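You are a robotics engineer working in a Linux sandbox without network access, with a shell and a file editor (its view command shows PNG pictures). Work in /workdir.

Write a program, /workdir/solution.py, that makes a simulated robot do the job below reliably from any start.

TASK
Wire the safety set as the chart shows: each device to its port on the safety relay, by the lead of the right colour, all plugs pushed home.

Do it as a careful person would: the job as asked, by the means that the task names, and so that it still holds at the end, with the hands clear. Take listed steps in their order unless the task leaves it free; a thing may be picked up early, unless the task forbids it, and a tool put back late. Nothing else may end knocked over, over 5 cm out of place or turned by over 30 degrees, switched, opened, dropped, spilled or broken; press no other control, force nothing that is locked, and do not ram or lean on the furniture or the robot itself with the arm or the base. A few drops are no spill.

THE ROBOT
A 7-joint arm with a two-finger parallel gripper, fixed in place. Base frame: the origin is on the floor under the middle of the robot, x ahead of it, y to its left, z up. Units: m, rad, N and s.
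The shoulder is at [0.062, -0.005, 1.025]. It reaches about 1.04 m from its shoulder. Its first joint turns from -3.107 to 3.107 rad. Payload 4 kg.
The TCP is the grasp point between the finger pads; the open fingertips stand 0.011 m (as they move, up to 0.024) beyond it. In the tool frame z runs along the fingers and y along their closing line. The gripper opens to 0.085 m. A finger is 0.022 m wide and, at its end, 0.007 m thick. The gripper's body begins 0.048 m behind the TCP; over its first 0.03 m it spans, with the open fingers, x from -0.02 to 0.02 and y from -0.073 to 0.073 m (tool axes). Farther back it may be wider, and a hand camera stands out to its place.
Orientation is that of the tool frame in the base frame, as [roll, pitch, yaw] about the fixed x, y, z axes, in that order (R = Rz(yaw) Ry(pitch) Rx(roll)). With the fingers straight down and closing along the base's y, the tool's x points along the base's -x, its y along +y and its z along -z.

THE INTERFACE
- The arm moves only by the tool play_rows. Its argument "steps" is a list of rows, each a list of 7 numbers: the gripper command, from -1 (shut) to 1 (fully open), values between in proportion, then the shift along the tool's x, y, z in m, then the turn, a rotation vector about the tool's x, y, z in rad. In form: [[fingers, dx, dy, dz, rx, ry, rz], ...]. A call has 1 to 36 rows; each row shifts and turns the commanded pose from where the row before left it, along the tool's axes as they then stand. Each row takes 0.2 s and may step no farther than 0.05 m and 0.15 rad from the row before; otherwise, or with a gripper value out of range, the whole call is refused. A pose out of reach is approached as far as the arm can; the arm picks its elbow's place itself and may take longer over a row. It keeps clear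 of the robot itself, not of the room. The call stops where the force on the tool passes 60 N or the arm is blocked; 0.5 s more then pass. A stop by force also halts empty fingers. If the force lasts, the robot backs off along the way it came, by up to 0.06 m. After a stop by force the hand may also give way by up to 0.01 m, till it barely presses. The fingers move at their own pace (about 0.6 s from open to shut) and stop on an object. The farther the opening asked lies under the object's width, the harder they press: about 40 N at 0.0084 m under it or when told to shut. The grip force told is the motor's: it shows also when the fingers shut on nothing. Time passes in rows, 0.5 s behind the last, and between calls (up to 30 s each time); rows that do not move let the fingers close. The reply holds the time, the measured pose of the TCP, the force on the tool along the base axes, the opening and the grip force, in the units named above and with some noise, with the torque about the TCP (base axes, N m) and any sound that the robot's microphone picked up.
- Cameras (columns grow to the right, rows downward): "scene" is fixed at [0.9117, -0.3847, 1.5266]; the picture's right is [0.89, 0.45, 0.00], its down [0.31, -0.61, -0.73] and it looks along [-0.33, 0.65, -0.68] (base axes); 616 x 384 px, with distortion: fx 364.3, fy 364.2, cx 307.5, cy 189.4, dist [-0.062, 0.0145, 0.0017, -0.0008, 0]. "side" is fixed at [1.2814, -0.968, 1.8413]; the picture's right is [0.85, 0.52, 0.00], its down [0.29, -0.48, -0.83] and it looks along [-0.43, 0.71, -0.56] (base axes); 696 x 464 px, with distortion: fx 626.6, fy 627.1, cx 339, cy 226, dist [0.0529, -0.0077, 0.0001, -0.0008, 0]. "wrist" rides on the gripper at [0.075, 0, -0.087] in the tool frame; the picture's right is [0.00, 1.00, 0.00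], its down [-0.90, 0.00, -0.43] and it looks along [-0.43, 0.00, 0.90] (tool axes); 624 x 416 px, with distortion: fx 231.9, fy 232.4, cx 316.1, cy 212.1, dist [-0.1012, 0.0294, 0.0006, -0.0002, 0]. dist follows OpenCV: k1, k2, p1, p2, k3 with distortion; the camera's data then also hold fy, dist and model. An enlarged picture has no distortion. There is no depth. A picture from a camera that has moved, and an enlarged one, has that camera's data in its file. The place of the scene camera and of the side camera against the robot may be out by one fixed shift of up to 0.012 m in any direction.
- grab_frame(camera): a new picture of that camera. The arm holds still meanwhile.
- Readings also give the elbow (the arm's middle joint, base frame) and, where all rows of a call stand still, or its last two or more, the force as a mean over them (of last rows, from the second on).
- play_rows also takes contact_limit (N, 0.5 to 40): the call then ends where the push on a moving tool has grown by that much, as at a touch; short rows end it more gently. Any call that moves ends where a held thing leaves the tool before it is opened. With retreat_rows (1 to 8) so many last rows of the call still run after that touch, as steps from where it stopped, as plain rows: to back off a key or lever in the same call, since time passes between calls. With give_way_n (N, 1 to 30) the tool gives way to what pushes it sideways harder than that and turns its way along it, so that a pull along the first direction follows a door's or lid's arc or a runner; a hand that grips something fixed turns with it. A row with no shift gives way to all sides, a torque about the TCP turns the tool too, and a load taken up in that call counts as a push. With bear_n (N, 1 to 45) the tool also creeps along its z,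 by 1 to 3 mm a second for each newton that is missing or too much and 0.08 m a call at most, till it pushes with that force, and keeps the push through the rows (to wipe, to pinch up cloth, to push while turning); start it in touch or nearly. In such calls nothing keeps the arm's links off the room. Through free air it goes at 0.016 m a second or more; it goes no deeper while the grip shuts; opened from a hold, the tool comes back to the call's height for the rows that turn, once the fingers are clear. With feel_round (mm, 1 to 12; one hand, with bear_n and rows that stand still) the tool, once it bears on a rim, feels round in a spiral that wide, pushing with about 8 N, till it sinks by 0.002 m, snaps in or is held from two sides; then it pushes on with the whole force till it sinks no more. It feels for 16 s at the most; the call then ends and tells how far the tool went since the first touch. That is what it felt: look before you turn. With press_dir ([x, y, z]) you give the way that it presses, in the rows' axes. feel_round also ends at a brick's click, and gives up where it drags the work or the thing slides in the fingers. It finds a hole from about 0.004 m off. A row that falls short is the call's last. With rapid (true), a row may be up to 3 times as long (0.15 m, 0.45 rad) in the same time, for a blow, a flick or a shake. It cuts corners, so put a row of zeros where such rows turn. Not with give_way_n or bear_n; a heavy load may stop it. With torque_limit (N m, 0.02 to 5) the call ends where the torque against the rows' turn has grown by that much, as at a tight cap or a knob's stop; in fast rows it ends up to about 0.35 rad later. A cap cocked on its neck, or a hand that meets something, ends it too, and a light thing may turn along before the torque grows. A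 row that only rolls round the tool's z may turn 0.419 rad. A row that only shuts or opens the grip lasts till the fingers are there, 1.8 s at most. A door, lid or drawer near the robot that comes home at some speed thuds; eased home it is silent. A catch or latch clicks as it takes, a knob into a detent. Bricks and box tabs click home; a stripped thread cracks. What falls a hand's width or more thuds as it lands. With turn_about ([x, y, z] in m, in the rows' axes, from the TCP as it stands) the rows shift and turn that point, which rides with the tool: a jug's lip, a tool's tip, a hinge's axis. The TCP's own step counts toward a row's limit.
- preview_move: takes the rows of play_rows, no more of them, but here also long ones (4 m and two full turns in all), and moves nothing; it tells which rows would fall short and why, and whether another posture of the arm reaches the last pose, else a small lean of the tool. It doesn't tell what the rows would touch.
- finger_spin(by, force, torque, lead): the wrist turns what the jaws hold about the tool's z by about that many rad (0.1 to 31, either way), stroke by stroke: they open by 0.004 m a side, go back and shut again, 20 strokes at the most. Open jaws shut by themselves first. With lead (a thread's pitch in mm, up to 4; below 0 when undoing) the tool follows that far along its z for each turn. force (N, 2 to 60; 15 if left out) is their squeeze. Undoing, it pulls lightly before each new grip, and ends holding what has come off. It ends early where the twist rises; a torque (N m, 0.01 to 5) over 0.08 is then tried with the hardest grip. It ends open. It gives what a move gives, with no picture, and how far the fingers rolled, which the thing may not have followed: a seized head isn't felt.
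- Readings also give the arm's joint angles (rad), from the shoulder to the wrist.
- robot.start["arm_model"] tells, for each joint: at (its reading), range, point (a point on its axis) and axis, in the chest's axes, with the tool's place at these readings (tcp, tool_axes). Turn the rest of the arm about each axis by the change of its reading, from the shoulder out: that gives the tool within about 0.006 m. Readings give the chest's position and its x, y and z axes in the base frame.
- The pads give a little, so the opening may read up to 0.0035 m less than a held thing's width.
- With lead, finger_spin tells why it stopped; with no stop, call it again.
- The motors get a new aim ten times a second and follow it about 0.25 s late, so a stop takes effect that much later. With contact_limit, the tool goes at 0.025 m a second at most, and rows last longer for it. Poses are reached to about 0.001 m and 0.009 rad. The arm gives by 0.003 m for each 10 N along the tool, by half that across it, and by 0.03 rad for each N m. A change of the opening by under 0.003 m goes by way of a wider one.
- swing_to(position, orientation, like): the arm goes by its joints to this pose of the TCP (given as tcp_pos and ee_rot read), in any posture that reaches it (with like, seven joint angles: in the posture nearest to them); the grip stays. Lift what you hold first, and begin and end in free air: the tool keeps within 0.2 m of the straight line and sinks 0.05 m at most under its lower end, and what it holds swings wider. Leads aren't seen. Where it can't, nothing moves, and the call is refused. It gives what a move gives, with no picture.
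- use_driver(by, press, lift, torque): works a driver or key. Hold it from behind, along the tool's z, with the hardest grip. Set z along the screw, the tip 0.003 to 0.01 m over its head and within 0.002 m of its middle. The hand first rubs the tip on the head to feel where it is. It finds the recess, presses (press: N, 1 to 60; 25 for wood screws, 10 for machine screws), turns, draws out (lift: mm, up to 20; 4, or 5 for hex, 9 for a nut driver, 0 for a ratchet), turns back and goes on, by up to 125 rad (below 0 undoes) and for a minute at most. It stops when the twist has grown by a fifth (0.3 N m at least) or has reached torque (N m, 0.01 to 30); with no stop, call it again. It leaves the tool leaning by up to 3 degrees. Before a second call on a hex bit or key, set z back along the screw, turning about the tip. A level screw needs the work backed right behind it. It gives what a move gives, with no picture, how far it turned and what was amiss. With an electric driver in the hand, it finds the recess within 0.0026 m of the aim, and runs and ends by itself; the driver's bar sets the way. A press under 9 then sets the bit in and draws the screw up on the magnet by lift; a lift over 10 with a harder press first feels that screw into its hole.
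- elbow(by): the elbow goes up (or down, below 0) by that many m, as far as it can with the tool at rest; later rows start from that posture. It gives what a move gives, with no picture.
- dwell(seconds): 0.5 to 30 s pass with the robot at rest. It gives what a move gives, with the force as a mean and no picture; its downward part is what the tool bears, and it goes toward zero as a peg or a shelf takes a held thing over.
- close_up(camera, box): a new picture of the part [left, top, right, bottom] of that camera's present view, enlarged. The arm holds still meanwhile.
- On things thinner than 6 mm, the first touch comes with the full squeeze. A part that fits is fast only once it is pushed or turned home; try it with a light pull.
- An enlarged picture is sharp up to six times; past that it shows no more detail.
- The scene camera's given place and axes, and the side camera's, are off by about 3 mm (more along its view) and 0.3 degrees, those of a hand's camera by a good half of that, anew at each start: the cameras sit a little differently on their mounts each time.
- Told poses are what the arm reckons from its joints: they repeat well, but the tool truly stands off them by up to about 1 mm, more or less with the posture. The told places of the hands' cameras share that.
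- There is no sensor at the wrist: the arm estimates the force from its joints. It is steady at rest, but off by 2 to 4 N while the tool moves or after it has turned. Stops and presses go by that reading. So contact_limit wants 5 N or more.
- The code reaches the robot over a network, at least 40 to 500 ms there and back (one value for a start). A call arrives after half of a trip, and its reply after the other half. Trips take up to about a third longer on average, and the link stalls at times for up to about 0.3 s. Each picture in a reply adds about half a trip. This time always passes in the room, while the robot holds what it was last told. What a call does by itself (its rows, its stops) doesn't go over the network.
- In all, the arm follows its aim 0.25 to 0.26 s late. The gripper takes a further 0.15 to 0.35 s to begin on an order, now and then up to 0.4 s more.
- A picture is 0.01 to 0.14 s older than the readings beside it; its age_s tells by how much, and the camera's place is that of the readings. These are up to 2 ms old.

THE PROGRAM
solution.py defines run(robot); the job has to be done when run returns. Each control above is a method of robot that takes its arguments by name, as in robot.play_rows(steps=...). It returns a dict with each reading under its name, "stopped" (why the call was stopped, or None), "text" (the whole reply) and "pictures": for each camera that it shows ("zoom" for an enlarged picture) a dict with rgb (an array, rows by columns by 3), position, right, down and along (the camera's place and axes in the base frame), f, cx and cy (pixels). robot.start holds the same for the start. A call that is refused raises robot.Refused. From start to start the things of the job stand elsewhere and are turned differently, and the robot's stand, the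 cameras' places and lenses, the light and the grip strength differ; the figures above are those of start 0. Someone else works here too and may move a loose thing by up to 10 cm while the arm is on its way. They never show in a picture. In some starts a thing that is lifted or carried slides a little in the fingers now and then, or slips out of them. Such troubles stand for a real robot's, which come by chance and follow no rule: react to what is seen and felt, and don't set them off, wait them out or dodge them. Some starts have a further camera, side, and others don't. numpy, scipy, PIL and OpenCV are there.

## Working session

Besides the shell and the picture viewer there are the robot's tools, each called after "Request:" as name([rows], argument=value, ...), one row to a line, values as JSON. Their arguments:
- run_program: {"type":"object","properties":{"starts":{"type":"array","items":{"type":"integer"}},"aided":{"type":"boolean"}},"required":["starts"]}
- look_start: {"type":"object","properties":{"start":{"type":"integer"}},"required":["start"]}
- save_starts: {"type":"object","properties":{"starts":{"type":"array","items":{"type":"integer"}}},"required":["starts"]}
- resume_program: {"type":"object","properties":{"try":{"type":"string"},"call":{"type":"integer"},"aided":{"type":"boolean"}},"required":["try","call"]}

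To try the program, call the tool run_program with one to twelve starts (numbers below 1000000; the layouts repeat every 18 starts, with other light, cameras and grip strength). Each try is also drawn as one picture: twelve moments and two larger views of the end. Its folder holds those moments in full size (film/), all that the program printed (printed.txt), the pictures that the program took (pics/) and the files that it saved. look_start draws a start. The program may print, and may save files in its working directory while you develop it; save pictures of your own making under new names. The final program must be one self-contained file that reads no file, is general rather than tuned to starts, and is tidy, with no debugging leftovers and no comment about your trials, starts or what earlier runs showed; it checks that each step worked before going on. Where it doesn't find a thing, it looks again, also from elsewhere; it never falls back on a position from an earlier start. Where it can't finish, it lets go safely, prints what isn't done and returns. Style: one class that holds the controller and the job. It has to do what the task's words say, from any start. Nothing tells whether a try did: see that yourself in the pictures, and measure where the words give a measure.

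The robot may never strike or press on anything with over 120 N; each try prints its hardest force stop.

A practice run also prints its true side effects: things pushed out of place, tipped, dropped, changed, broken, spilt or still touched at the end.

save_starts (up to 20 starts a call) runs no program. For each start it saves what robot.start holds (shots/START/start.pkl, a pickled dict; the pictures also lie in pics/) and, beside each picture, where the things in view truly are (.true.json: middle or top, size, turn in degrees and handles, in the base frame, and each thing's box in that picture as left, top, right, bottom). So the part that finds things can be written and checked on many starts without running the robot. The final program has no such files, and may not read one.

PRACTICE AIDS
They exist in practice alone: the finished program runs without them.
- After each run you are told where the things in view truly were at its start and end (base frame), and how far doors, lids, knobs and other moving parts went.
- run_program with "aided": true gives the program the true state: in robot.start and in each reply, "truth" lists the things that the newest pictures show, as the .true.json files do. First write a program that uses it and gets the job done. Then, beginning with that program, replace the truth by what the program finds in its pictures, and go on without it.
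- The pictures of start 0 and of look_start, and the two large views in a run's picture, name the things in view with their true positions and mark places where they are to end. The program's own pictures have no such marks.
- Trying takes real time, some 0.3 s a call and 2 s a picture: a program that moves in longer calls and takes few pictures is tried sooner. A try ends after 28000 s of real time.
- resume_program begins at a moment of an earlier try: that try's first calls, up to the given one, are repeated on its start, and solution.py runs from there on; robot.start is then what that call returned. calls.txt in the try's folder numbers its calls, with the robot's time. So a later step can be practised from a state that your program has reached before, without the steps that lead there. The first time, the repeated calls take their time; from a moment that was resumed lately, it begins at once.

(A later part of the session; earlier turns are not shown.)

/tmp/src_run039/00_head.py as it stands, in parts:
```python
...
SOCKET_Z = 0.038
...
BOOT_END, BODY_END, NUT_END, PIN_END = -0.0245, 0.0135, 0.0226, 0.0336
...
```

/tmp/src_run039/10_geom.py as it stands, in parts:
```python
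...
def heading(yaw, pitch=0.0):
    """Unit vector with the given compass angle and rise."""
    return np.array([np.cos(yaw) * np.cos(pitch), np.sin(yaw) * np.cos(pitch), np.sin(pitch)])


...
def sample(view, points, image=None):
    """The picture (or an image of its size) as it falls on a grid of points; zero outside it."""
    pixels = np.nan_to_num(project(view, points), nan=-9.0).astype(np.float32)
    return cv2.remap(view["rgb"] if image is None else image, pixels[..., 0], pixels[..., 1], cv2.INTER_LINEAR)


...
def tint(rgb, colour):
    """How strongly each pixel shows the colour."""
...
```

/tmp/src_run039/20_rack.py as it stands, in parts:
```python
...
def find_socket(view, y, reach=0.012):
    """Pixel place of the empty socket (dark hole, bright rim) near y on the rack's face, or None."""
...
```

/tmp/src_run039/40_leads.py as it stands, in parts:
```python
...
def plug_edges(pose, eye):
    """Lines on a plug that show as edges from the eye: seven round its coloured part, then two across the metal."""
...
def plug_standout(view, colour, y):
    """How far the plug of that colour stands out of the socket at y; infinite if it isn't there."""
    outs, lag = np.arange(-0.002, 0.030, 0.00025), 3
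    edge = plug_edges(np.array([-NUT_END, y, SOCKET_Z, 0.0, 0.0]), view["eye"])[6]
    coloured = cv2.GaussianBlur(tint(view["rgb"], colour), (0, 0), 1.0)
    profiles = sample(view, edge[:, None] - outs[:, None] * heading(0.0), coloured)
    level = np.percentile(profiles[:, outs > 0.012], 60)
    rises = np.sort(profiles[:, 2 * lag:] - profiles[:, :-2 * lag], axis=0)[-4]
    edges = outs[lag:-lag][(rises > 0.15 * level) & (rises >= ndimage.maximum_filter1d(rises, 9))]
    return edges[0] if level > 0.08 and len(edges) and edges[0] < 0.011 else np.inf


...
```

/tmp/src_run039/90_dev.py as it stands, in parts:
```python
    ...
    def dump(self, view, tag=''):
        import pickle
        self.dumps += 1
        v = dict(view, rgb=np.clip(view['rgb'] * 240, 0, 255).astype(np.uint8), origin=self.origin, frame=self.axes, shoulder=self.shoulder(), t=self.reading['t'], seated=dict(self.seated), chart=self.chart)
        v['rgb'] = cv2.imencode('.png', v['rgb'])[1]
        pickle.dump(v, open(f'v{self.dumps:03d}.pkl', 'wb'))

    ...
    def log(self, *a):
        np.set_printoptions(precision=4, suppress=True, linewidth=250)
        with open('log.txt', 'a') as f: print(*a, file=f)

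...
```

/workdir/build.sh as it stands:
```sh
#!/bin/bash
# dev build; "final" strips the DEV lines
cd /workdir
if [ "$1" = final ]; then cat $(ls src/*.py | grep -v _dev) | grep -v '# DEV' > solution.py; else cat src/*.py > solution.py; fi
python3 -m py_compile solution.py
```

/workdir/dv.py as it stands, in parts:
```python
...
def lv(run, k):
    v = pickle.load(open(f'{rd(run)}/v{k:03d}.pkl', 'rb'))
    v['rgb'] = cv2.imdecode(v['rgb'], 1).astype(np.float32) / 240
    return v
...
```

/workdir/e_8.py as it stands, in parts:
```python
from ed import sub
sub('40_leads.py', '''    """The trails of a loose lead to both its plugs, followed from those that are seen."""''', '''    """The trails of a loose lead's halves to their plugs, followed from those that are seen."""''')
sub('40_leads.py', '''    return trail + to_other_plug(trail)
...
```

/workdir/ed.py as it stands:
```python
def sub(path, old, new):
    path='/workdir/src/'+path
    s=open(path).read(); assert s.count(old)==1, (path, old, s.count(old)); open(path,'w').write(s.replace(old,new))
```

View /workdir/pics/m.png

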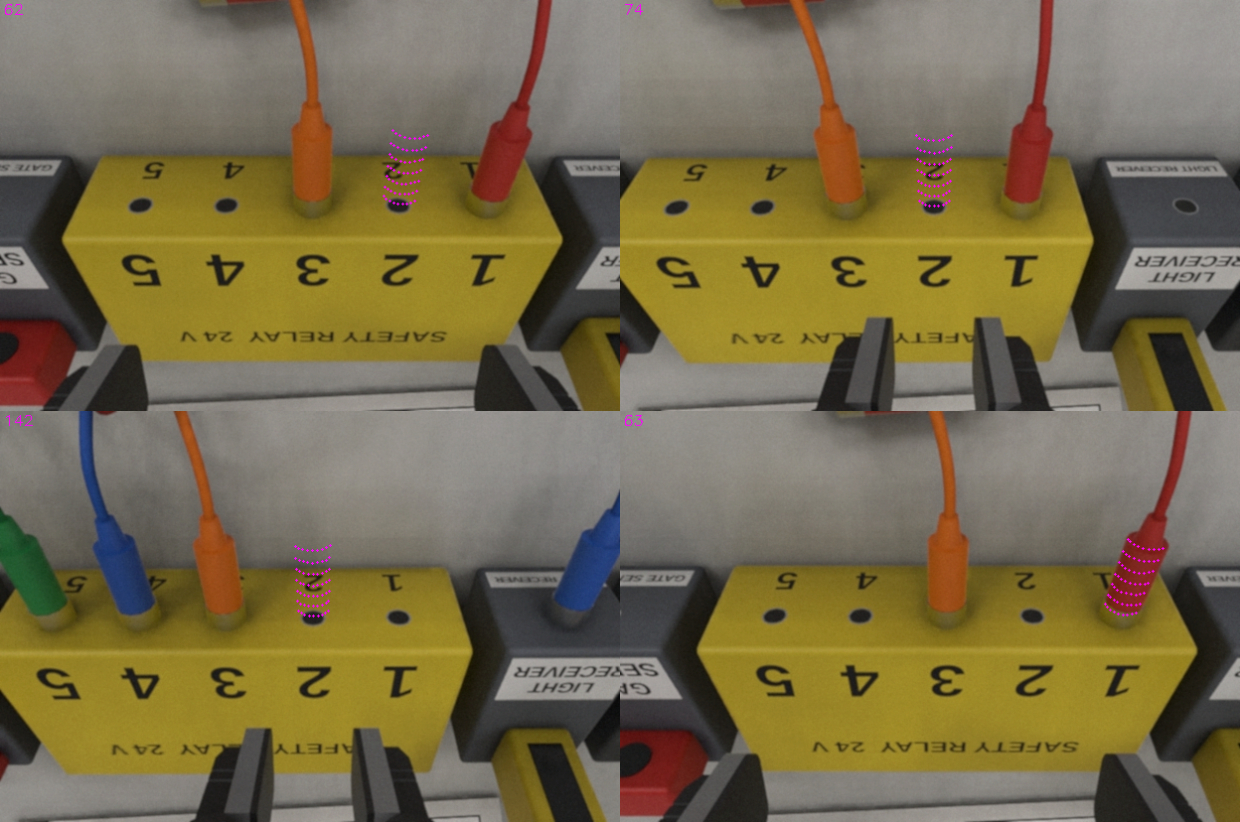

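```bash
cd /workdir && sed -n 20,44p src/20_rack.py && cat > t46.py <<'E'
from dv import *
from multiprocessing import Pool
def one(d):
    run,st=int(d[5:8]),int(d.split('start')[1]); out=[]
    for l in open(d+'/log.txt'):
        if l.startswith('  standout') or l.startswith('  doubt'):
            _,k,c,y,o=l.split(); k=int(k); y=float(y)
            try: v=lv((run,st),k)
            except Exception: continue
            s=plug_standout(v,c,y)
            outs=np.arange(0.020,0.026,0.00025)
            edge = plug_edges(np.array([-NUT_END, y, SOCKET_Z, 0.0, 0.0]), v["eye"])[6]
            col=cv2.GaussianBlur(tint(v["rgb"], c), (0, 0), 1.0)
            far=np.percentile(sample(v, edge[:, None] - outs[:, None] * heading(0.0), col),60)
            o2=np.arange(0.012,0.030,0.00025)
            lev=np.percentile(sample(v, edge[:, None] - o2[:, None] * heading(0.0), col),60)
            out.append((run,st,k,c,y,s,find_socket(v,y,0.004) is not None,far,lev))
    return out
if __name__=='__main__':
    R=sum(Pool(4).map(one,sorted(glob.glob('runs/03[5689]_start*'))),[])
    pickle.dump(R,open('/tmp/t46.pkl','wb'))
    fin=[r for r in R if np.isfinite(r[5])]; inf=[r for r in R if not np.isfinite(r[5])]
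    print(len(fin),len(inf),'socket seen: finite',sum(r[6] for r in fin),'inf',sum(r[6] for r in inf))
    print('finite & socket seen',[(r[:5],round(r[7],2)) for r in fin if r[6] and r[1]!=537][:30])
    print('537 y',[(r[2],r[6],round(r[7],2),round(r[8],2)) for r in fin if r[1]==537 and r[3]=='yellow'])
    print('low far',[(r[:5],round(r[7],2),round(r[8],2)) for r in sorted(fin,key=lambda r:r[7]/r[8]) if not(r[1]==537 and r[3]=='yellow')][:12])
E
nproc; time python3 t46.py
```

```text
def find_socket(view, y, reach=0.012):
    """Pixel place of the empty socket (dark hole, bright rim) near y on the rack's face, or None."""
    step, half = 0.00025, 30
    count = int(reach / step) + half
    corner, size = [0, y + count * step, SOCKET_Z + count * step], 2 * count + 1
    points = grid(corner, [0, 0, -step], [0, -step, 0], size, size)
    patch = sample(view, points)
    radius = np.hypot(*np.mgrid[-half:half + 1, -half:half + 1]) * step
    hole, rim = radius < 0.0040, np.abs(radius - 0.0050) < 0.0004
    face = (radius > 0.0060) & (radius < 0.0075)
    lightness = np.log(cv2.GaussianBlur(patch.mean(2), (0, 0), 1.0) + 0.03)

    def mean(image, zone):
        return cv2.filter2D(image, -1, (zone / zone.sum()).astype(np.float32))[half:-half, half:-half]

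    def spread(zone):
        return np.sqrt(np.maximum(mean(lightness ** 2, zone) - mean(lightness, zone) ** 2, 0))

    score = mean(lightness, rim) + 0.5 * mean(lightness, face) - 1.5 * mean(lightness, hole)
    score -= 2 * spread(face) + spread(hole)
    i, j = np.unravel_index(np.argmax(score), score.shape)
    if score[i, j] < 0.15 or min(i, j) == 0 or max(i, j) == len(score) - 1:
        return None
    return project(view, points[i + half, j + half])

2
1000 20 socket seen: finite 25 inf 19
finite & socket seen []
537 y [(62, True, np.float32(0.06), np.float32(0.19)), (74, True, np.float32(0.06), np.float32(0.21)), (81, True, np.float32(0.06), np.float32(0.23)), (88, True, np.float32(0.05), np.float32(0.22)), (142, True, np.float32(0.05), np.float32(0.17)), (148, True, np.float32(0.05), np.float32(0.2)), (160, True, np.float32(0.05), np.float32(0.22)), (163, True, np.float32(0.05), np.float32(0.21)), (166, True, np.float32(0.05), np.float32(0.19)), (169, True, np.float32(0.06), np.float32(0.21)), (172, True, np.float32(0.05), np.float32(0.21)), (175, True, np.float32(0.06), np.float32(0.23)), (181, True, np.float32(0.06), np.float32(0.22)), (184, True, np.float32(0.05), np.float32(0.21)), (187, True, np.float32(0.05), np.float32(0.2)), (190, True, np.float32(0.05), np.float32(0.19)), (196, True, np.float32(0.06), np.float32(0.21)), (199, True, np.float32(0.05), np.float32(0.18)), (202, True, np.float32(0.06), np.float32(0.21)), (205, True, np.float32(0.05), np.float32(0.19)), (208, True, np.float32(0.05), np.float32(0.21)), (211, True, np.float32(0.05), np.float32(0.21)), (214, True, np.float32(0.05), np.float32(0.2)), (217, True, np.float32(0.05), np.float32(0.2)), (220, True, np.float32(0.06), np.float32(0.19))]
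low far [((39, 555, 113, 'yellow', 0.212), np.float32(0.34), np.float32(0.37)), ((35, 286, 49, 'red', -0.142), np.float32(0.32), np.float32(0.33)), ((39, 519, 123, 'blue', 0.142), np.float32(0.29), np.float32(0.3)), ((35, 270, 135, 'green', -0.278), np.float32(0.21), np.float32(0.21)), ((36, 342, 118, 'blue', 0.142), np.float32(0.3), np.float32(0.31)), ((39, 699, 133, 'green', -0.278), np.float32(0.15), np.float32(0.16)), ((38, 465, 173, 'red', 0.072), np.float32(0.31), np.float32(0.32)), ((39, 573, 134, 'green', -0.278), np.float32(0.2), np.float32(0.2)), ((35, 270, 133, 'blue', 0.142), np.float32(0.29), np.float32(0.29)), ((35, 288, 136, 'blue', 0.142), np.float32(0.25), np.float32(0.25)), ((39, 699, 131, 'blue', 0.142), np.float32(0.22), np.float32(0.23)), ((38, 420, 31, 'orange', 0.0), np.float32(0.5), np.float32(0.51))]
real	0m18.920s
user	0m32.962s
sys	0m2.994s
```

```bash
cd /workdir && python3 - <<'E'
from ed import sub
sub('40_leads.py','''    """How far the plug of that colour stands out of the socket at y; infinite if it isn't there."""
''','''    """How far the plug of that colour stands out of the socket at y; infinite if it isn't there."""
    if find_socket(view, y, 0.004) is not None:
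        return np.inf
''')
E
./build.sh
for s in 519 555 573 609 645 699; do echo "== $s"; W=230 ./L 39 $s | grep -E "yellow|NOGRIP|!!|lost|missed|not there" ; done; grep -c "heard: pop" runs/03[5689]_*/log.txt | grep -v ":0"
```

```text
== 519
437 yellow: pick(0.07,-0.37,5.4 t0.1 cable-0.192 lie-4.5) park([-0.12 0.32] 0.59 1.8) slide#82yellow:[0.0024,0.0029]
485 yellow: pick(0.01,0.47,6.1 o3 cable0.05 c-0.0) follow 83 494.3 [2.4 2.9] (([ 0.006, -0.011, 0. , 0.095]), 0.038, (0.0)) follow 84 496.4 [2.4 1.4] (([-0.002, 0.001, 0. , -0.026]), 0.038, (0.0)) ~~ ~3.1 ~3.1 park([-0.14 0.38] -0
568 yellow: pick(-0.12,0.45,1.9 c-1.0) #91 first(-0.1 0.036 1.0 1.0) h-2.1 push-0.5
634 yellow: NOGRIP pull(0.036) !!653  heard: pop first(-0.1 0.212 -1.0 0.99) h-0.2 push-0.7
930 yellow: pick(-0.14,-0.10,-2.0 o24 c0.0 SHALLOW) #120 second(0.036) h0.7 push-0.6 END 1001.4 [] {'orange': (0), 'red': (0), 'blue': (0), 'yellow': (3)
== 555
304 red: NOGRIP pull(-0.142) !!323  heard: pop first(-0.1 -0.142 1.0 0.45) h-1.7 push0.3
595 yellow: pick(0.07,-0.37,5.5 t0.1 cable-0.192 lie-4.5) park([-0.14 0.32] 0.59 1.76)
653 yellow: pick(-0.02,0.39,-0.3 c-0.5) #101 first(-0.1 0.036 1.0 0.51) h0.2 push0.2
717 yellow: pick(-0.08,0.13,-0.1 o24 c0.0 SHALLOW) #108 fit0.68 second(0.212) h-1.7 !!744  heard: pop TOUCH push12.4(no snap) h-3.8 TOUCH push14.0(no snap) h-2.4 push1.1 doubt 113 blue 0.142 inf OUT#114 blue 0.142 inf doubt 115 gr
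805 blue: NOGRIP pull(-0.036) !!826  heard: pop first(-0.1 -0.036 1.0 0.45) h-0.6 push-0.7
864 blue: NOGRIP pull(-0.036) !!885  heard: pop first(-0.1 -0.036 1.0 0.9) h0.3 push-0.9
923 blue: pick(-0.12,0.24,3.0 c1.0) not there 135 [-0.1339 0.2289 0.0078 2.1984 0. ]
1209 blue: pick(-0.12,0.21,0.7 c-1.0) #163 second(0.142) h-0.3 push0.0 END 1277.3 [] {'orange': (0), 'red': (1), 'blue': (4), 'yellow': (1)
== 573
169 orange: NOGRIP pull(-0.21) !!189  heard: pop first(-0.1 -0.21 1.0 0.45) h-0.4 push0.4
433 red: NOGRIP pull(0.072) second(0.072) h-0.1 push0.7
589 yellow: pick(0.07,-0.37,5.4 t0.1 cable-0.192 lie-4.5) park([-0.14 0.32] 0.59 1.76) slide#96yellow:[0.0065,0.]
642 yellow: pick(0.09,0.43,5.8 o38 t0.2 cable0.06 c0.6) follow 97 651.3 [6.5 0. ] (([-0.021, -0.012, 0. , -0.353]), 0.038, (0.2)) follow 98 653.8 [ 3.2 -1.2] (([ 0.001, -0.004, 0. , 0.069]), 0.038, (0.2)) ~~ ~3.3 ~3.3 park([-0.14 
730 yellow: pick(-0.14,0.48,1.3 c-1.0) #105 first(-0.1 0.036 1.0 1.0) h0.3 push-0.3
799 yellow: pick(-0.16,0.25,2.7 c1.0) #112 second(0.212) h0.3 push0.1
918 green: pick(-0.07,-0.24,5.8 o24 t0.3 cable0.089 c1.0) ~0.0 missed 0.0
945 green: pick(-0.08,-0.24,5.6 o24 t0.3 cable0.099 c1.0) ~3.3 ~3.3 ~14.9 h11. ~14.9 h0.9 second(-0.278) h0.6 push-0.4 END 1029.2 [] {'orange': (1), 'red': (1), 'blue': (0), 'yellow': (2)
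== 609
524 yellow: pick(0.07,-0.36,4.8 t0.1 cable-0.192 lie-4.0) park([-0.14 0.44] 0.0 1.53) slide#88yellow:[0.01,-0.0042]
586 yellow: pick(0.16,0.34,5.6 o38 t0.4 cable0.09 c1.0) follow 89 596.5 [10. -4.2] (([-0.079, 0.022, 0. , -0.284]), 0.038, (0.4)) follow 90 599.5 [-0.3 0. ] (([-0.021, 0.005, 0. , 0.198]), 0.038, (0.4)) ~~ ~2.6 ~0.0 missed 0.0 sli
630 yellow: pick(0.14,0.30,5.4 o38 t0.2 cable0.07 c0.8) follow 93 639.3 [ 4.7 -1.6] (([-0.018, -0.002, 0. , -0.109]), 0.038, (0.2)) follow 94 641.3 [ 5.5 -6. ] (([ 0.008, -0.007, 0. , -0.108]), 0.038, (0.2)) ~~ ~2.3 ~2.6 park([-0.
847 yellow: pick(-0.13,0.35,1.8 c-1.0) #116 first(-0.1 0.036 1.0 1.0) h1.1 push-0.3
903 yellow: pick(-0.10,0.16,0.2 cable0.074 c-1.0) ~7.3 ~14.9 h0.3 second(0.212) h0.7 push-0.6 END 969.3 [] {'orange': (0), 'red': (1), 'blue': (0), 'yellow': (3),
== 645
154 orange: NOGRIP pull(-0.21) !!172  heard: pop first(-0.1 -0.21 1.0 0.5) h0. push-0.4
522 yellow: pick(0.07,-0.37,5.4 t0.1 cable-0.192 lie-4.5) park([-0.14 0.32] 0.59 1.76) slide#91yellow:[0.0178,-0.0083]
571 yellow: pick(0.25,0.27,0.1 o38 t0.4 cable-0.024 lie1.0) follow 92 579.5 [17.8 -8.3] (([-0.019, 0.087, 0. , -0.122]), 0.038, (0.4)) follow 93 581.8 [-15.2 -7.4] (([-0.075, -0.022, 0. , -0.638]), 0.038, (0.4)) follow 94 584.5 [-
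610 yellow: pick(-0.03,0.36,2.8 c-1.0) #103 first(-0.1 0.036 1.0 1.0) h-0.1 push-0.3
681 yellow: pick(-0.02,0.24,0.2 t0.3 c-1.0) not there 110 None
788 yellow: pick(-0.02,0.25,0.2 t0.4 c-1.0) not there 125 None
802 yellow: pick(-0.03,0.24,0.3 t0.3 c-1.0) not there 128 None
814 yellow: pick(-0.10,0.16,0.6 cable0.139 c-0.8) ~~ ~8.4 ~15.7 h-4.5 ~14.9 h-0.6 second(0.212) h0.1 push-0.5 END 891.4 [] {'orange': (1), 'red': (0), 'blue': (0), 'yellow': (5),
== 699
168 orange: NOGRIP pull(-0.21) !!186  heard: pop first(-0.1 -0.21 1.0 0.45) h-0.6 push-0.6
530 yellow: pick(0.07,-0.36,4.9 o26 t0.1 cable-0.192 lie-4.0) park([-0.14 0.44] -0.2 1.79)
604 yellow: pick(-0.13,0.44,-2.6 cable-0.192 lie2.3) park([-0.14 0.2 ] 1.57 1.89) slide#99yellow:[0.0045,0.014]
667 yellow: pick(-0.14,0.48,0.0 o38 cable0.15 c1.0) follow 100 676.5 [ 4.5 14. ] (([-0.001, 0.011, 0. , 0.955]), 0.038, (0.0)) follow 101 679.9 [10.3 -5.3] None
810 yellow: pick(-0.08,0.49,-2.6 c-0.7) #123 first(-0.1 0.036 1.0 0.72) h2.4 push-0.6
876 yellow: pick(-0.10,0.19,0.3 c-1.0) #128 second(0.212) h0.6 push-0.4 END 936.8 [] {'orange': (1), 'red': (0), 'blue': (0), 'yellow': (3),
runs/035_start273/log.txt:1
runs/035_start296/log.txt:1
runs/035_start303/log.txt:3
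runs/035_start314/log.txt:2
runs/035_start321/log.txt:3
runs/035_start332/log.txt:2
runs/036_start334/log.txt:2
runs/036_start338/log.txt:3
runs/036_start340/log.txt:1
runs/036_start375/log.txt:2
runs/036_start386/log.txt:4
runs/036_start404/log.txt:2
runs/038_start417/log.txt:1
runs/038_start432/log.txt:1
runs/038_start440/log.txt:1
runs/038_start447/log.txt:1
runs/038_start458/log.txt:3
runs/038_start465/log.txt:2
runs/038_start476/log.txt:1
runs/039_start519/log.txt:1
runs/039_start537/log.txt:3
runs/039_start555/log.txt:4
runs/039_start573/log.txt:1
runs/039_start591/log.txt:1
runs/039_start627/log.txt:1
runs/039_start645/log.txt:1
runs/039_start681/log.txt:1
runs/039_start699/log.txt:1
```

```bash
cd /workdir && ./build.sh final && python3 chk.py 120 | tail -4; grep -nE "DEV|self\.log|dump|truth|open\(|pickle" solution.py | head; sed -n '/def park/,/return False$/p' solution.py | head -5; grep -n "straight_on" solution.py; cp solution.py /tmp/final040.py; rm -rf /tmp/src_run040; cp -r src /tmp/src_run040; wc -l solution.py
```

```text
unused globals set()
undefined attrs set()
unused set()
long lines []
22:DEVICE_Y = (0.212, 0.142, -0.142, -0.210, -0.278)
314:    labels = [rack_patch(y, [0, 0, 0.0168], [0, 0, -1], 0.0096, 0.025) for y in DEVICE_Y]
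324:    return [(list(HUES)[c], PORT_Y[p], DEVICE_Y[d]) for c, p, d in zip(colours, ports, devices)]
918:                     for y, view in views for at in PORT_Y + DEVICE_Y if abs(at - y) < 0.1]
    def park(self, colour):
        """Lays the held lead out where it has room to splay, to curl up and to slide on the way its plugs point."""
        if not self.lift_clear():
            return False
1308:                run_out, straight_on = (around(end, yaw + turn, np.linspace(0, 0.2, 11), [0.0]) for turn in (veer, 0))
1311:                cost += 20 * overhang(fan, 0.04) + 3 * overhang(run_out, 0.04) + 6 * overhang(straight_on, 0.04)
1539 solution.py
```

Request:
run_program(starts=[484,485,486,487,488,489,490,491,492,493,494,495])

```text
start 484: the program ran to its end; ended at 269 s after 133 calls; force stops 0; side effects: none; picture: runs/040_start484/film.png
truly, at the start (base frame, m): yellow lead middle [0.634, -0.067, 0.745]; yellow plug middle [0.644, 0.046, 0.748], turned -19.0 degrees; yellow plug middle [0.696, 0.028, 0.748], turned -21.0 degrees; blue lead middle [0.137, 0.572, 0.743]; blue plug middle [0.147, 0.685, 0.748], turned -19.0 degrees; blue plug middle [0.199, 0.666, 0.748], turned -19.0 degrees; red lead middle [0.133, 0.435, 0.743]; red plug middle [0.189, 0.533, 0.748], turned -44.0 degrees; red plug middle [0.229, 0.494, 0.748], turned -44.0 degrees; orange lead middle [0.395, 0.251, 0.743]; orange plug middle [0.301, 0.423, 0.748], turned -156.0 degrees; orange plug middle [0.492, 0.081, 0.748], turned 34.0 degrees; green lead middle [0.725, -0.059, 0.743]; green plug middle [0.819, 0.005, 0.748], turned -70.0 degrees; green plug middle [0.838, -0.048, 0.748], turned -71.0 degrees
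truly, at the end (base frame, m): yellow lead middle [0.63, -0.055, 0.743]; yellow plug middle [0.648, 0.054, 0.748], turned -23.0 degrees; yellow plug middle [0.669, 0.046, 0.748], turned -8.0 degrees; blue lead middle [0.137, 0.572, 0.743]; blue plug middle [0.147, 0.685, 0.748], turned -19.0 degrees; blue plug middle [0.199, 0.666, 0.748], turned -19.0 degrees; red lead middle [0.272, 0.309, 0.743]; red plug middle [0.267, 0.431, 0.748], turned -10.0 degrees; red plug middle [0.388, 0.354, 0.748], turned -80.0 degrees; orange lead middle [0.429, 0.186, 0.75]; orange plug middle [0.29, 0.316, 0.748], turned 41.0 degrees; orange plug middle [0.587, 0.167, 0.778], turned 132.0 degrees; green lead middle [0.75, -0.049, 0.743]; green plug middle [0.837, 0.014, 0.748], turned -73.0 degrees; green plug middle [0.863, -0.025, 0.748], turned -64.0 degrees
Stopped: the fingers no longer open
Not wired: yellow, blue, red, orange, green

start 485: the program ran to its end; ended at 766 s after 396 calls; force stops 0; side effects: none; picture: runs/040_start485/film.png
truly, at the start (base frame, m): yellow lead middle [0.556, -0.387, 0.743]; yellow plug middle [0.669, -0.386, 0.748], turned -104.0 degrees; yellow plug middle [0.656, -0.439, 0.748], turned -104.0 degrees; blue lead middle [0.571, 0.364, 0.743]; blue plug middle [0.667, 0.423, 0.748], turned -73.0 degrees; blue plug middle [0.684, 0.37, 0.748], turned -73.0 degrees; red lead middle [0.577, 0.289, 0.743]; red plug middle [0.687, 0.317, 0.748], turned -90.0 degrees; red plug middle [0.686, 0.261, 0.748], turned -91.0 degrees; orange lead middle [0.386, -0.035, 0.743]; orange plug middle [0.445, 0.152, 0.748], turned 158.0 degrees; orange plug middle [0.33, -0.222, 0.748], turned -12.0 degrees; green lead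 middle [0.517, -0.5, 0.743]; green plug middle [0.624, -0.536, 0.748], turned -123.0 degrees; green plug middle [0.594, -0.582, 0.748], turned -123.0 degrees; wiring chart middle [0.789, -0.096, 0.873], turned -89.0 degrees
truly, at the end (base frame, m): yellow lead middle [0.384, 0.083, 0.76]; yellow plug middle [0.483, 0.175, 0.778], turned -90.0 degrees; yellow plug middle [0.483, -0.001, 0.778], turned -90.0 degrees; blue lead middle [0.384, 0.014, 0.759]; blue plug middle [0.483, 0.105, 0.778], turned -90.0 degrees; blue plug middle [0.483, -0.073, 0.778], turned -90.0 degrees; red lead middle [0.392, -0.072, 0.757]; red plug middle [0.483, 0.035, 0.778], turned -90.0 degrees; red plug middle [0.483, -0.179, 0.778], turned -90.0 degrees; orange lead middle [0.393, -0.144, 0.756]; orange plug middle [0.483, -0.037, 0.778], turned -91.0 degrees; orange plug middle [0.483, -0.247, 0.778], turned 91.0 degrees; green lead middle [0.389, -0.211, 0.759]; green plug middle [0.483, -0.109, 0.778], turned -90.0 degrees; green plug middle [0.483, -0.315, 0.778], turned -90.0 degrees; wiring chart middle [0.789, -0.096, 0.873], turned -89.0 degrees
All leads are wired and pushed home.

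start 486: the program ran to its end; ended at 882 s after 491 calls; force stops 0; side effects: none; picture: runs/040_start486/film.png
truly, at the start (base frame, m): yellow lead middle [0.587, 0.078, 0.743]; yellow plug middle [0.689, 0.126, 0.748], turned -79.0 degrees; yellow plug middle [0.7, 0.072, 0.748], turned -79.0 degrees; blue lead middle [0.224, 0.701, 0.743]; blue plug middle [0.29, 0.793, 0.748], turned -50.0 degrees; blue plug middle [0.326, 0.75, 0.748], turned -50.0 degrees; red lead middle [0.379, 0.609, 0.744]; red plug middle [0.45, 0.668, 0.748], turned -39.0 degrees; red plug middle [0.493, 0.632, 0.748], turned -39.0 degrees; orange lead middle [0.4, 0.344, 0.743]; orange plug middle [0.245, 0.464, 0.748], turned -133.0 degrees; orange plug middle [0.556, 0.226, 0.748], turned 58.0 degrees; green lead middle [0.851, -0.004, 0.743]; green plug middle [0.858, 0.109, 0.748], turned -18.0 degrees; green plug middle [0.91, 0.092, 0.748], turned -18.0 degrees
truly, at the end (base frame, m): yellow lead middle [0.317, 0.367, 0.76]; yellow plug middle [0.324, 0.501, 0.778], turned -45.0 degrees; yellow plug middle [0.448, 0.376, 0.778], turned -45.0 degrees; blue lead middle [0.368, 0.317, 0.758]; blue plug middle [0.373, 0.451, 0.778], turned -45.0 degrees; blue plug middle [0.499, 0.325, 0.778], turned -45.0 degrees; red lead middle [0.43, 0.272, 0.759]; red plug middle [0.423, 0.402, 0.778], turned -45.0 degrees; red plug middle [0.574, 0.25, 0.778], turned -45.0 degrees; orange lead middle [0.485, 0.211, 0.756]; orange plug middle [0.622, 0.202, 0.778], turned 135.0 degrees; orange plug middle [0.474, 0.351, 0.778], turned 135.0 degrees; green lead middle [0.53, 0.162, 0.758]; green plug middle [0.525, 0.3, 0.778], turned -45.0 degrees;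 green plug middle [0.67, 0.154, 0.777], turned -44.0 degrees; wiring chart middle [0.789, 0.442, 0.873], turned -36.0 degrees
All leads are wired and pushed home.

start 487: the program ran to its end; ended at 912 s after 490 calls; force stops 0; side effects: none; picture: runs/040_start487/film.png
truly, at the start (base frame, m): yellow lead middle [0.418, -0.279, 0.743]; yellow plug middle [0.531, -0.274, 0.748], turned -102.0 degrees; yellow plug middle [0.519, -0.328, 0.748], turned -102.0 degrees; blue lead middle [0.38, 0.488, 0.743]; blue plug middle [0.493, 0.484, 0.748], turned -106.0 degrees; blue plug middle [0.478, 0.431, 0.748], turned -106.0 degrees; red lead middle [0.531, 0.398, 0.743]; red plug middle [0.644, 0.425, 0.748], turned -103.0 degrees; red plug middle [0.631, 0.371, 0.748], turned -103.0 degrees; orange lead middle [0.388, 0.097, 0.743]; orange plug middle [0.397, 0.293, 0.748], turned 172.0 degrees; orange plug middle [0.382, -0.098, 0.748], turned 3.0 degrees; green lead middle [0.445, -0.492, 0.743]; green plug middle [0.535, -0.423, 0.748], turned -67.0 degrees; green plug middle [0.557, -0.474, 0.748], turned -67.0 degrees; wiring chart middle [0.777, -0.079, 0.873], turned -94.0 degrees
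truly, at the end (base frame, m): yellow lead middle [0.384, 0.185, 0.76]; yellow plug middle [0.483, 0.275, 0.778], turned -90.0 degrees; yellow plug middle [0.483, 0.099, 0.778], turned -90.0 degrees; blue lead middle [0.384, 0.115, 0.759]; blue plug middle [0.483, 0.205, 0.778], turned -90.0 degrees; blue plug middle [0.483, 0.027, 0.778], turned -90.0 degrees; red lead middle [0.393, 0.022, 0.758]; red plug middle [0.483, 0.135, 0.778], turned -90.0 degrees; red plug middle [0.483, -0.079, 0.778], turned -91.0 degrees; orange lead middle [0.393, -0.043, 0.756]; orange plug middle [0.483, 0.063, 0.778], turned -89.0 degrees; orange plug middle [0.483, -0.147, 0.778], turned 90.0 degrees; green lead middle [0.389, -0.111, 0.759]; green plug middle [0.483, -0.009, 0.778], turned -90.0 degrees; green plug middle [0.483, -0.215, 0.778], turned -90.0 degrees; wiring chart middle [0.777, -0.079, 0.873], turned -94.0 degrees
All leads are wired and pushed home.

start 488: the program ran to its end; ended at 804 s after 397 calls; force stops 0; side effects: none; picture: runs/040_start488/film.png
truly, at the start (base frame, m): yellow lead middle [0.58, -0.416, 0.743]; yellow plug middle [0.678, -0.36, 0.748], turned -75.0 degrees; yellow plug middle [0.693, -0.414, 0.748], turned -75.0 degrees; blue lead middle [0.365, 0.387, 0.743]; blue plug middle [0.476, 0.41, 0.748], turned -92.0 degrees; blue plug middle [0.474, 0.355, 0.748], turned -92.0 degrees; red lead middle [0.56, 0.295, 0.743]; red plug middle [0.667, 0.329, 0.748], turned -87.0 degrees; red plug middle [0.67, 0.273, 0.748], turned -87.0 degrees; orange lead middle [0.387, -0.03, 0.743]; orange plug middle [0.39, 0.166, 0.748], turned 174.0 degrees; orange plug middle [0.387, -0.226, 0.748], turned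 5.0 degrees; green lead middle [0.503, -0.485, 0.743]; green plug middle [0.617, -0.494, 0.748], turned -104.0 degrees; green plug middle [0.598, -0.545, 0.748], turned -111.0 degrees; wiring chart middle [0.732, -0.019, 0.873], turned -89.0 degrees
truly, at the end (base frame, m): yellow lead middle [0.384, 0.09, 0.763]; yellow plug middle [0.483, 0.175, 0.778], turned -90.0 degrees; yellow plug middle [0.483, -0.001, 0.778], turned -90.0 degrees; blue lead middle [0.384, 0.016, 0.758]; blue plug middle [0.483, 0.105, 0.778], turned -90.0 degrees; blue plug middle [0.483, -0.073, 0.778], turned -90.0 degrees; red lead middle [0.43, -0.064, 0.771]; red plug middle [0.483, 0.035, 0.778], turned -90.0 degrees; red plug middle [0.483, -0.179, 0.778], turned -91.0 degrees; orange lead middle [0.394, -0.14, 0.754]; orange plug middle [0.483, -0.037, 0.778], turned -89.0 degrees; orange plug middle [0.483, -0.247, 0.778], turned 90.0 degrees; green lead middle [0.389, -0.211, 0.759]; green plug middle [0.483, -0.109, 0.778], turned -90.0 degrees; green plug middle [0.483, -0.315, 0.778], turned -90.0 degrees; wiring chart middle [0.732, -0.019, 0.873], turned -89.0 degrees
All leads are wired and pushed home.

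start 489: the program ran to its end; ended at 860 s after 446 calls; force stops 0; side effects: none; picture: runs/040_start489/film.png
truly, at the start (base frame, m): yellow lead middle [0.613, 0.039, 0.743]; yellow plug middle [0.667, 0.138, 0.748], turned -43.0 degrees; yellow plug middle [0.708, 0.1, 0.748], turned -43.0 degrees; blue lead middle [0.11, 0.664, 0.743]; blue plug middle [0.186, 0.747, 0.748], turned -28.0 degrees; red lead middle [0.288, 0.655, 0.743]; red plug middle [0.328, 0.761, 0.748], turned -35.0 degrees; red plug middle [0.373, 0.729, 0.748], turned -35.0 degrees; orange lead middle [0.444, 0.32, 0.743]; orange plug middle [0.302, 0.455, 0.748], turned -139.0 degrees; orange plug middle [0.587, 0.186, 0.748], turned 52.0 degrees; green lead middle [0.889, 0.049, 0.743]; green plug middle [0.885, 0.162, 0.748], turned -12.0 degrees; green plug middle [0.939, 0.151, 0.748], turned -12.0 degrees; wiring chart middle [0.715, 0.536, 0.873], turned -36.0 degrees
truly, at the end (base frame, m): yellow lead middle [0.28, 0.403, 0.761]; yellow plug middle [0.288, 0.536, 0.778], turned -45.0 degrees; yellow plug middle [0.413, 0.412, 0.778], turned -45.0 degrees; blue lead middle [0.333, 0.352, 0.758]; blue plug middle [0.338, 0.487, 0.778], turned -45.0 degrees; blue plug middle [0.464, 0.361, 0.778], turned -45.0 degrees; red lead middle [0.41, 0.291, 0.758]; red plug middle [0.387, 0.437, 0.778], turned -45.0 degrees; red plug middle [0.539, 0.286, 0.778], turned -45.0 degrees; orange lead middle [0.442, 0.259, 0.756]; orange plug middle [0.587, 0.238, 0.778], turned 134.0 degrees; orange plug middle [0.438, 0.386, 0.778], turned 136.0 degrees; green lead middle [0.494, 0.198, 0.758]; green plug middle [0.489, 0.335, 0.778], turned -45.0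 degrees; green plug middle [0.635, 0.19, 0.778], turned -45.0 degrees; wiring chart middle [0.715, 0.536, 0.873], turned -36.0 degrees
All leads are wired and pushed home.

start 490: the program ran to its end; ended at 885 s after 402 calls; force stops 0; side effects: none; picture: runs/040_start490/film.png
truly, at the start (base frame, m): yellow lead middle [0.571, -0.382, 0.743]; yellow plug middle [0.685, -0.381, 0.748], turned -107.0 degrees; yellow plug middle [0.669, -0.433, 0.748], turned -107.0 degrees; blue lead middle [0.402, 0.406, 0.743]; blue plug middle [0.515, 0.396, 0.748], turned -109.0 degrees; blue plug middle [0.497, 0.343, 0.748], turned -109.0 degrees; red lead middle [0.49, 0.282, 0.743]; red plug middle [0.587, 0.341, 0.748], turned -73.0 degrees; red plug middle [0.603, 0.288, 0.748], turned -73.0 degrees; orange lead middle [0.445, -0.023, 0.743]; orange plug middle [0.423, 0.172, 0.748], turned -179.0 degrees; orange plug middle [0.469, -0.217, 0.748], turned 12.0 degrees; green lead middle [0.552, -0.551, 0.743]; green plug middle [0.66, -0.516, 0.748], turned -86.0 degrees; green plug middle [0.664, -0.571, 0.748], turned -86.0 degrees
truly, at the end (base frame, m): yellow lead middle [0.389, 0.073, 0.759]; yellow plug middle [0.483, 0.175, 0.778], turned 90.0 degrees; yellow plug middle [0.483, -0.001, 0.778], turned -90.0 degrees; blue lead middle [0.389, 0.034, 0.759]; blue plug middle [0.483, 0.105, 0.778], turned -90.0 degrees; blue plug middle [0.483, -0.073, 0.778], turned -90.0 degrees; red lead middle [0.392, -0.072, 0.757]; red plug middle [0.483, 0.035, 0.778], turned -90.0 degrees; red plug middle [0.483, -0.179, 0.778], turned -90.0 degrees; orange lead middle [0.393, -0.143, 0.757]; orange plug middle [0.483, -0.037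, 0.778], turned 87.0 degrees; orange plug middle [0.483, -0.247, 0.778], turned 78.0 degrees; green lead middle [0.388, -0.212, 0.759]; green plug middle [0.483, -0.11, 0.777], turned -89.0 degrees; green plug middle [0.483, -0.315, 0.778], turned -90.0 degrees
All leads are wired and pushed home.

start 491: the program ran to its end; ended at 1007 s after 509 calls; force stops 0; side effects: none; picture: runs/040_start491/film.png
truly, at the start (base frame, m): yellow lead middle [0.6, -0.271, 0.761]; yellow plug middle [0.679, -0.194, 0.748], turned -65.0 degrees; yellow plug middle [0.703, -0.244, 0.748], turned -65.0 degrees; blue lead middle [0.53, 0.477, 0.744]; blue plug middle [0.637, 0.515, 0.748], turned -84.0 degrees; blue plug middle [0.642, 0.46, 0.748], turned -88.0 degrees; red lead middle [0.461, 0.417, 0.746]; red plug middle [0.569, 0.411, 0.748], turned -111.0 degrees; red plug middle [0.559, 0.354, 0.748], turned -107.0 degrees; orange lead middle [0.367, 0.077, 0.743]; orange plug middle [0.347, 0.271, 0.748], turned -179.0 degrees; orange plug middle [0.39, -0.118, 0.748], turned 11.0 degrees; green lead middle [0.407, -0.348, 0.743]; green plug middle [0.513, -0.387, 0.748], turned -125.0 degrees; green plug middle [0.482, -0.433, 0.748], turned -125.0 degrees; wiring chart middle [0.773, 0.077, 0.873], turned -81.0 degrees
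truly, at the end (base frame, m): yellow lead middle [0.384, 0.186, 0.762]; yellow plug middle [0.483, 0.275, 0.778], turned -91.0 degrees; yellow plug middle [0.483, 0.099, 0.778], turned -90.0 degrees; blue lead middle [0.384, 0.117, 0.758]; blue plug middle [0.483, 0.205, 0.778], turned -90.0 degrees; blue plug middle [0.483, 0.027, 0.778], turned -90.0 degrees; red lead middle [0.392, 0.029, 0.757]; red plug middle [0.483, 0.135, 0.778], turned -90.0 degrees; red plug middle [0.483, -0.079, 0.778], turned -90.0 degrees; orange lead middle [0.392, -0.041, 0.756]; orange plug middle [0.483, 0.063, 0.778], turned -89.0 degrees; orange plug middle [0.483, -0.147, 0.778], turned 91.0 degrees; green lead middle [0.388, -0.111, 0.759]; green plug middle [0.483, -0.009, 0.778], turned -90.0 degrees; green plug middle [0.483, -0.215, 0.778], turned -90.0 degrees; wiring chart middle [0.773, 0.077, 0.873], turned -81.0 degrees
All leads are wired and pushed home.

start 492: the program ran to its end; ended at 912 s after 576 calls; force stops 0; side effects: none; picture: runs/040_start492/film.png
truly, at the start (base frame, m): yellow lead middle [0.757, 0.251, 0.743]; yellow plug middle [0.845, 0.321, 0.748], turned -66.0 degrees; yellow plug middle [0.868, 0.271, 0.748], turned -66.0 degrees; blue lead middle [0.078, 0.667, 0.743]; blue plug middle [0.122, 0.771, 0.748], turned -37.0 degrees; blue plug middle [0.166, 0.738, 0.748], turned -37.0 degrees; red lead middle [0.166, 0.534, 0.743]; red plug middle [0.154, 0.647, 0.748], turned -9.0 degrees; red plug middle [0.209, 0.638, 0.748], turned -9.0 degrees; orange lead middle [0.38, 0.38, 0.743]; orange plug middle [0.225, 0.501, 0.748], turned -133.0 degrees; orange plug middle [0.536, 0.262, 0.748], turned 58.0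 degrees; green lead middle [0.649, 0.061, 0.743]; green plug middle [0.749, 0.114, 0.748], turned -76.0 degrees; green plug middle [0.762, 0.06, 0.748], turned -76.0 degrees
truly, at the end (base frame, m): yellow lead middle [1.027, 0.369, 0.743]; yellow plug middle [1.081, 0.495, 0.748], turned -40.0 degrees; yellow plug middle [1.155, 0.32, 0.748], turned -95.0 degrees; blue lead middle [0.333, 0.423, 0.759]; blue plug middle [0.338, 0.557, 0.778], turned -45.0 degrees; blue plug middle [0.464, 0.431, 0.778], turned -45.0 degrees; red lead middle [0.399, 0.367, 0.757]; red plug middle [0.388, 0.508, 0.778], turned -45.0 degrees; red plug middle [0.539, 0.356, 0.778], turned -45.0 degrees; orange lead middle [0.45, 0.317, 0.757]; orange plug middle [0.438, 0.457, 0.778], turned 134.0 degrees; orange plug middle [0.587, 0.308, 0.778], turned -44.0 degrees; green lead middle [0.494, 0.267, 0.759]; green plug middle [0.489, 0.406, 0.778], turned -45.0 degrees; green plug middle [0.635, 0.26, 0.778], turned -45.0 degrees
Not wired: yellow

start 493: the program ran to its end; ended at 984 s after 416 calls; force stops 0; side effects: none; picture: runs/040_start493/film.png
truly, at the start (base frame, m): yellow lead middle [0.809, 0.097, 0.743]; yellow plug middle [0.865, 0.195, 0.748], turned -44.0 degrees; yellow plug middle [0.905, 0.156, 0.748], turned -44.0 degrees; blue lead middle [0.311, 0.653, 0.743]; blue plug middle [0.389, 0.736, 0.748], turned -57.0 degrees; blue plug middle [0.419, 0.689, 0.748], turned -57.0 degrees; red lead middle [0.236, 0.518, 0.743]; red plug middle [0.278, 0.623, 0.748], turned -37.0 degrees; red plug middle [0.323, 0.589, 0.748], turned -37.0 degrees; orange lead middle [0.399, 0.312, 0.743]; orange plug middle [0.226, 0.404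, 0.748], turned -123.0 degrees; orange plug middle [0.573, 0.223, 0.748], turned 68.0 degrees; green lead middle [0.813, -0.101, 0.743]; green plug middle [0.809, 0.012, 0.748], turned -12.0 degrees; green plug middle [0.863, 0.0, 0.748], turned -12.0 degrees
truly, at the end (base frame, m): yellow lead middle [0.317, 0.368, 0.761]; yellow plug middle [0.324, 0.501, 0.778], turned -45.0 degrees; yellow plug middle [0.448, 0.376, 0.778], turned -45.0 degrees; blue lead middle [0.367, 0.319, 0.757]; blue plug middle [0.373, 0.451, 0.778], turned -45.0 degrees; blue plug middle [0.499, 0.325, 0.778], turned -45.0 degrees; red lead middle [0.484, 0.296, 0.765]; red plug middle [0.574, 0.25, 0.778], turned -45.0 degrees; red plug middle [0.423, 0.402, 0.778], turned -45.0 degrees; orange lead middle [0.485, 0.212, 0.756]; orange plug middle [0.474, 0.351, 0.778], turned 134.0 degrees; orange plug middle [0.622, 0.202, 0.778], turned -45.0 degrees; green lead middle [0.529, 0.163, 0.759]; green plug middle [0.525, 0.3, 0.778], turned -45.0 degrees; green plug middle [0.67, 0.154, 0.778], turned -45.0 degrees; wiring chart middle [0.776, 0.54, 0.873], turned -51.0 degrees
All leads are wired and pushed home.

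start 494: the program ran to its end; ended at 1147 s after 503 calls; force stops 0; side effects: none; picture: runs/040_start494/film.png
truly, at the start (base frame, m): yellow lead middle [0.801, 0.065, 0.743]; yellow plug middle [0.795, 0.178, 0.748], turned -12.0 degrees; yellow plug middle [0.849, 0.167, 0.748], turned -12.0 degrees; blue lead middle [0.199, 0.694, 0.743]; blue plug middle [0.265, 0.786, 0.748], turned -50.0 degrees; blue plug middle [0.301, 0.743, 0.748], turned -50.0 degrees; red lead middle [0.363, 0.568, 0.747]; red plug middle [0.399, 0.605, 0.748], turned -8.0 degrees; red plug middle [0.454, 0.597, 0.748], turned -8.0 degrees; orange lead middle [0.398, 0.266, 0.743]; orange plug middle [0.258, 0.403, 0.748], turned -139.0 degrees; orange plug middle [0.54, 0.131, 0.748], turned 51.0 degrees; green lead middle [0.805, -0.013, 0.745]; green plug middle [0.875, 0.076, 0.748], turned -53.0 degrees; green plug middle [0.91, 0.032, 0.748], turned -52.0 degrees
truly, at the end (base frame, m): yellow lead middle [0.281, 0.333, 0.759]; yellow plug middle [0.288, 0.465, 0.778], turned -45.0 degrees; yellow plug middle [0.413, 0.341, 0.778], turned -45.0 degrees; blue lead middle [0.337, 0.281, 0.756]; blue plug middle [0.338, 0.416, 0.778], turned -45.0 degrees; blue plug middle [0.464, 0.29, 0.778], turned -45.0 degrees; red lead middle [0.404, 0.261, 0.766]; red plug middle [0.539, 0.215, 0.778], turned -45.0 degrees; red plug middle [0.387, 0.366, 0.778], turned -45.0 degrees; orange lead middle [0.448, 0.179, 0.755]; orange plug middle [0.587, 0.167, 0.778], turned 134.0 degrees; orange plug middle [0.438, 0.315, 0.777], turned 138.0 degrees; green lead middle [0.495, 0.126, 0.757]; green plug middle [0.489, 0.264, 0.777], turned -45.0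 degrees; green plug middle [0.635, 0.119, 0.778], turned -45.0 degrees; wiring chart middle [0.697, 0.471, 0.873], turned -52.0 degrees
All leads are wired and pushed home.

start 495: the program ran to its end; ended at 847 s after 470 calls; force stops 0; side effects: none; picture: runs/040_start495/film.png
truly, at the start (base frame, m): yellow lead middle [0.588, -0.383, 0.743]; yellow plug middle [0.703, -0.387, 0.748], turned -111.0 degrees; yellow plug middle [0.684, -0.438, 0.748], turned -111.0 degrees; blue lead middle [0.442, 0.413, 0.743]; blue plug middle [0.551, 0.442, 0.748], turned -84.0 degrees; blue plug middle [0.552, 0.389, 0.748], turned -92.0 degrees; red lead middle [0.482, 0.314, 0.743]; red plug middle [0.596, 0.304, 0.748], turned -105.0 degrees; red plug middle [0.576, 0.253, 0.748], turned -111.0 degrees; orange lead middle [0.372, -0.006, 0.743]; orange plug middle [0.377, 0.189, 0.748], turned 174.0 degrees; orange plug middle [0.37, -0.202, 0.748], turned 4.0 degrees; green lead middle [0.365, -0.497, 0.743]; green plug middle [0.478, -0.482, 0.748], turned -97.0 degrees; green plug middle [0.471, -0.537, 0.748], turned -97.0 degrees; wiring chart middle [0.736, 0.029, 0.873], turned -93.0 degrees
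truly, at the end (base frame, m): yellow lead middle [0.384, 0.082, 0.761]; yellow plug middle [0.483, 0.175, 0.778], turned -90.0 degrees; yellow plug middle [0.483, -0.001, 0.778], turned -90.0 degrees; blue lead middle [0.384, 0.015, 0.759]; blue plug middle [0.483, 0.105, 0.778], turned -90.0 degrees; blue plug middle [0.483, -0.073, 0.778], turned -90.0 degrees; red lead middle [0.392, -0.072, 0.757]; red plug middle [0.483, 0.035, 0.778], turned -90.0 degrees; red plug middle [0.483, -0.179, 0.778], turned -90.0 degrees; orange lead middle [0.393, -0.144, 0.756]; orange plug middle [0.483, -0.037, 0.778], turned -90.0 degrees; orange plug middle [0.483, -0.247, 0.778], turned 89.0 degrees; green lead middle [0.389, -0.212, 0.759]; green plug middle [0.483, -0.109, 0.778], turned -90.0 degrees; green plug middle [0.483, -0.316, 0.778], turned -89.0 degrees; wiring chart middle [0.736, 0.029, 0.873], turned -93.0 degrees
All leads are wired and pushed home.
```

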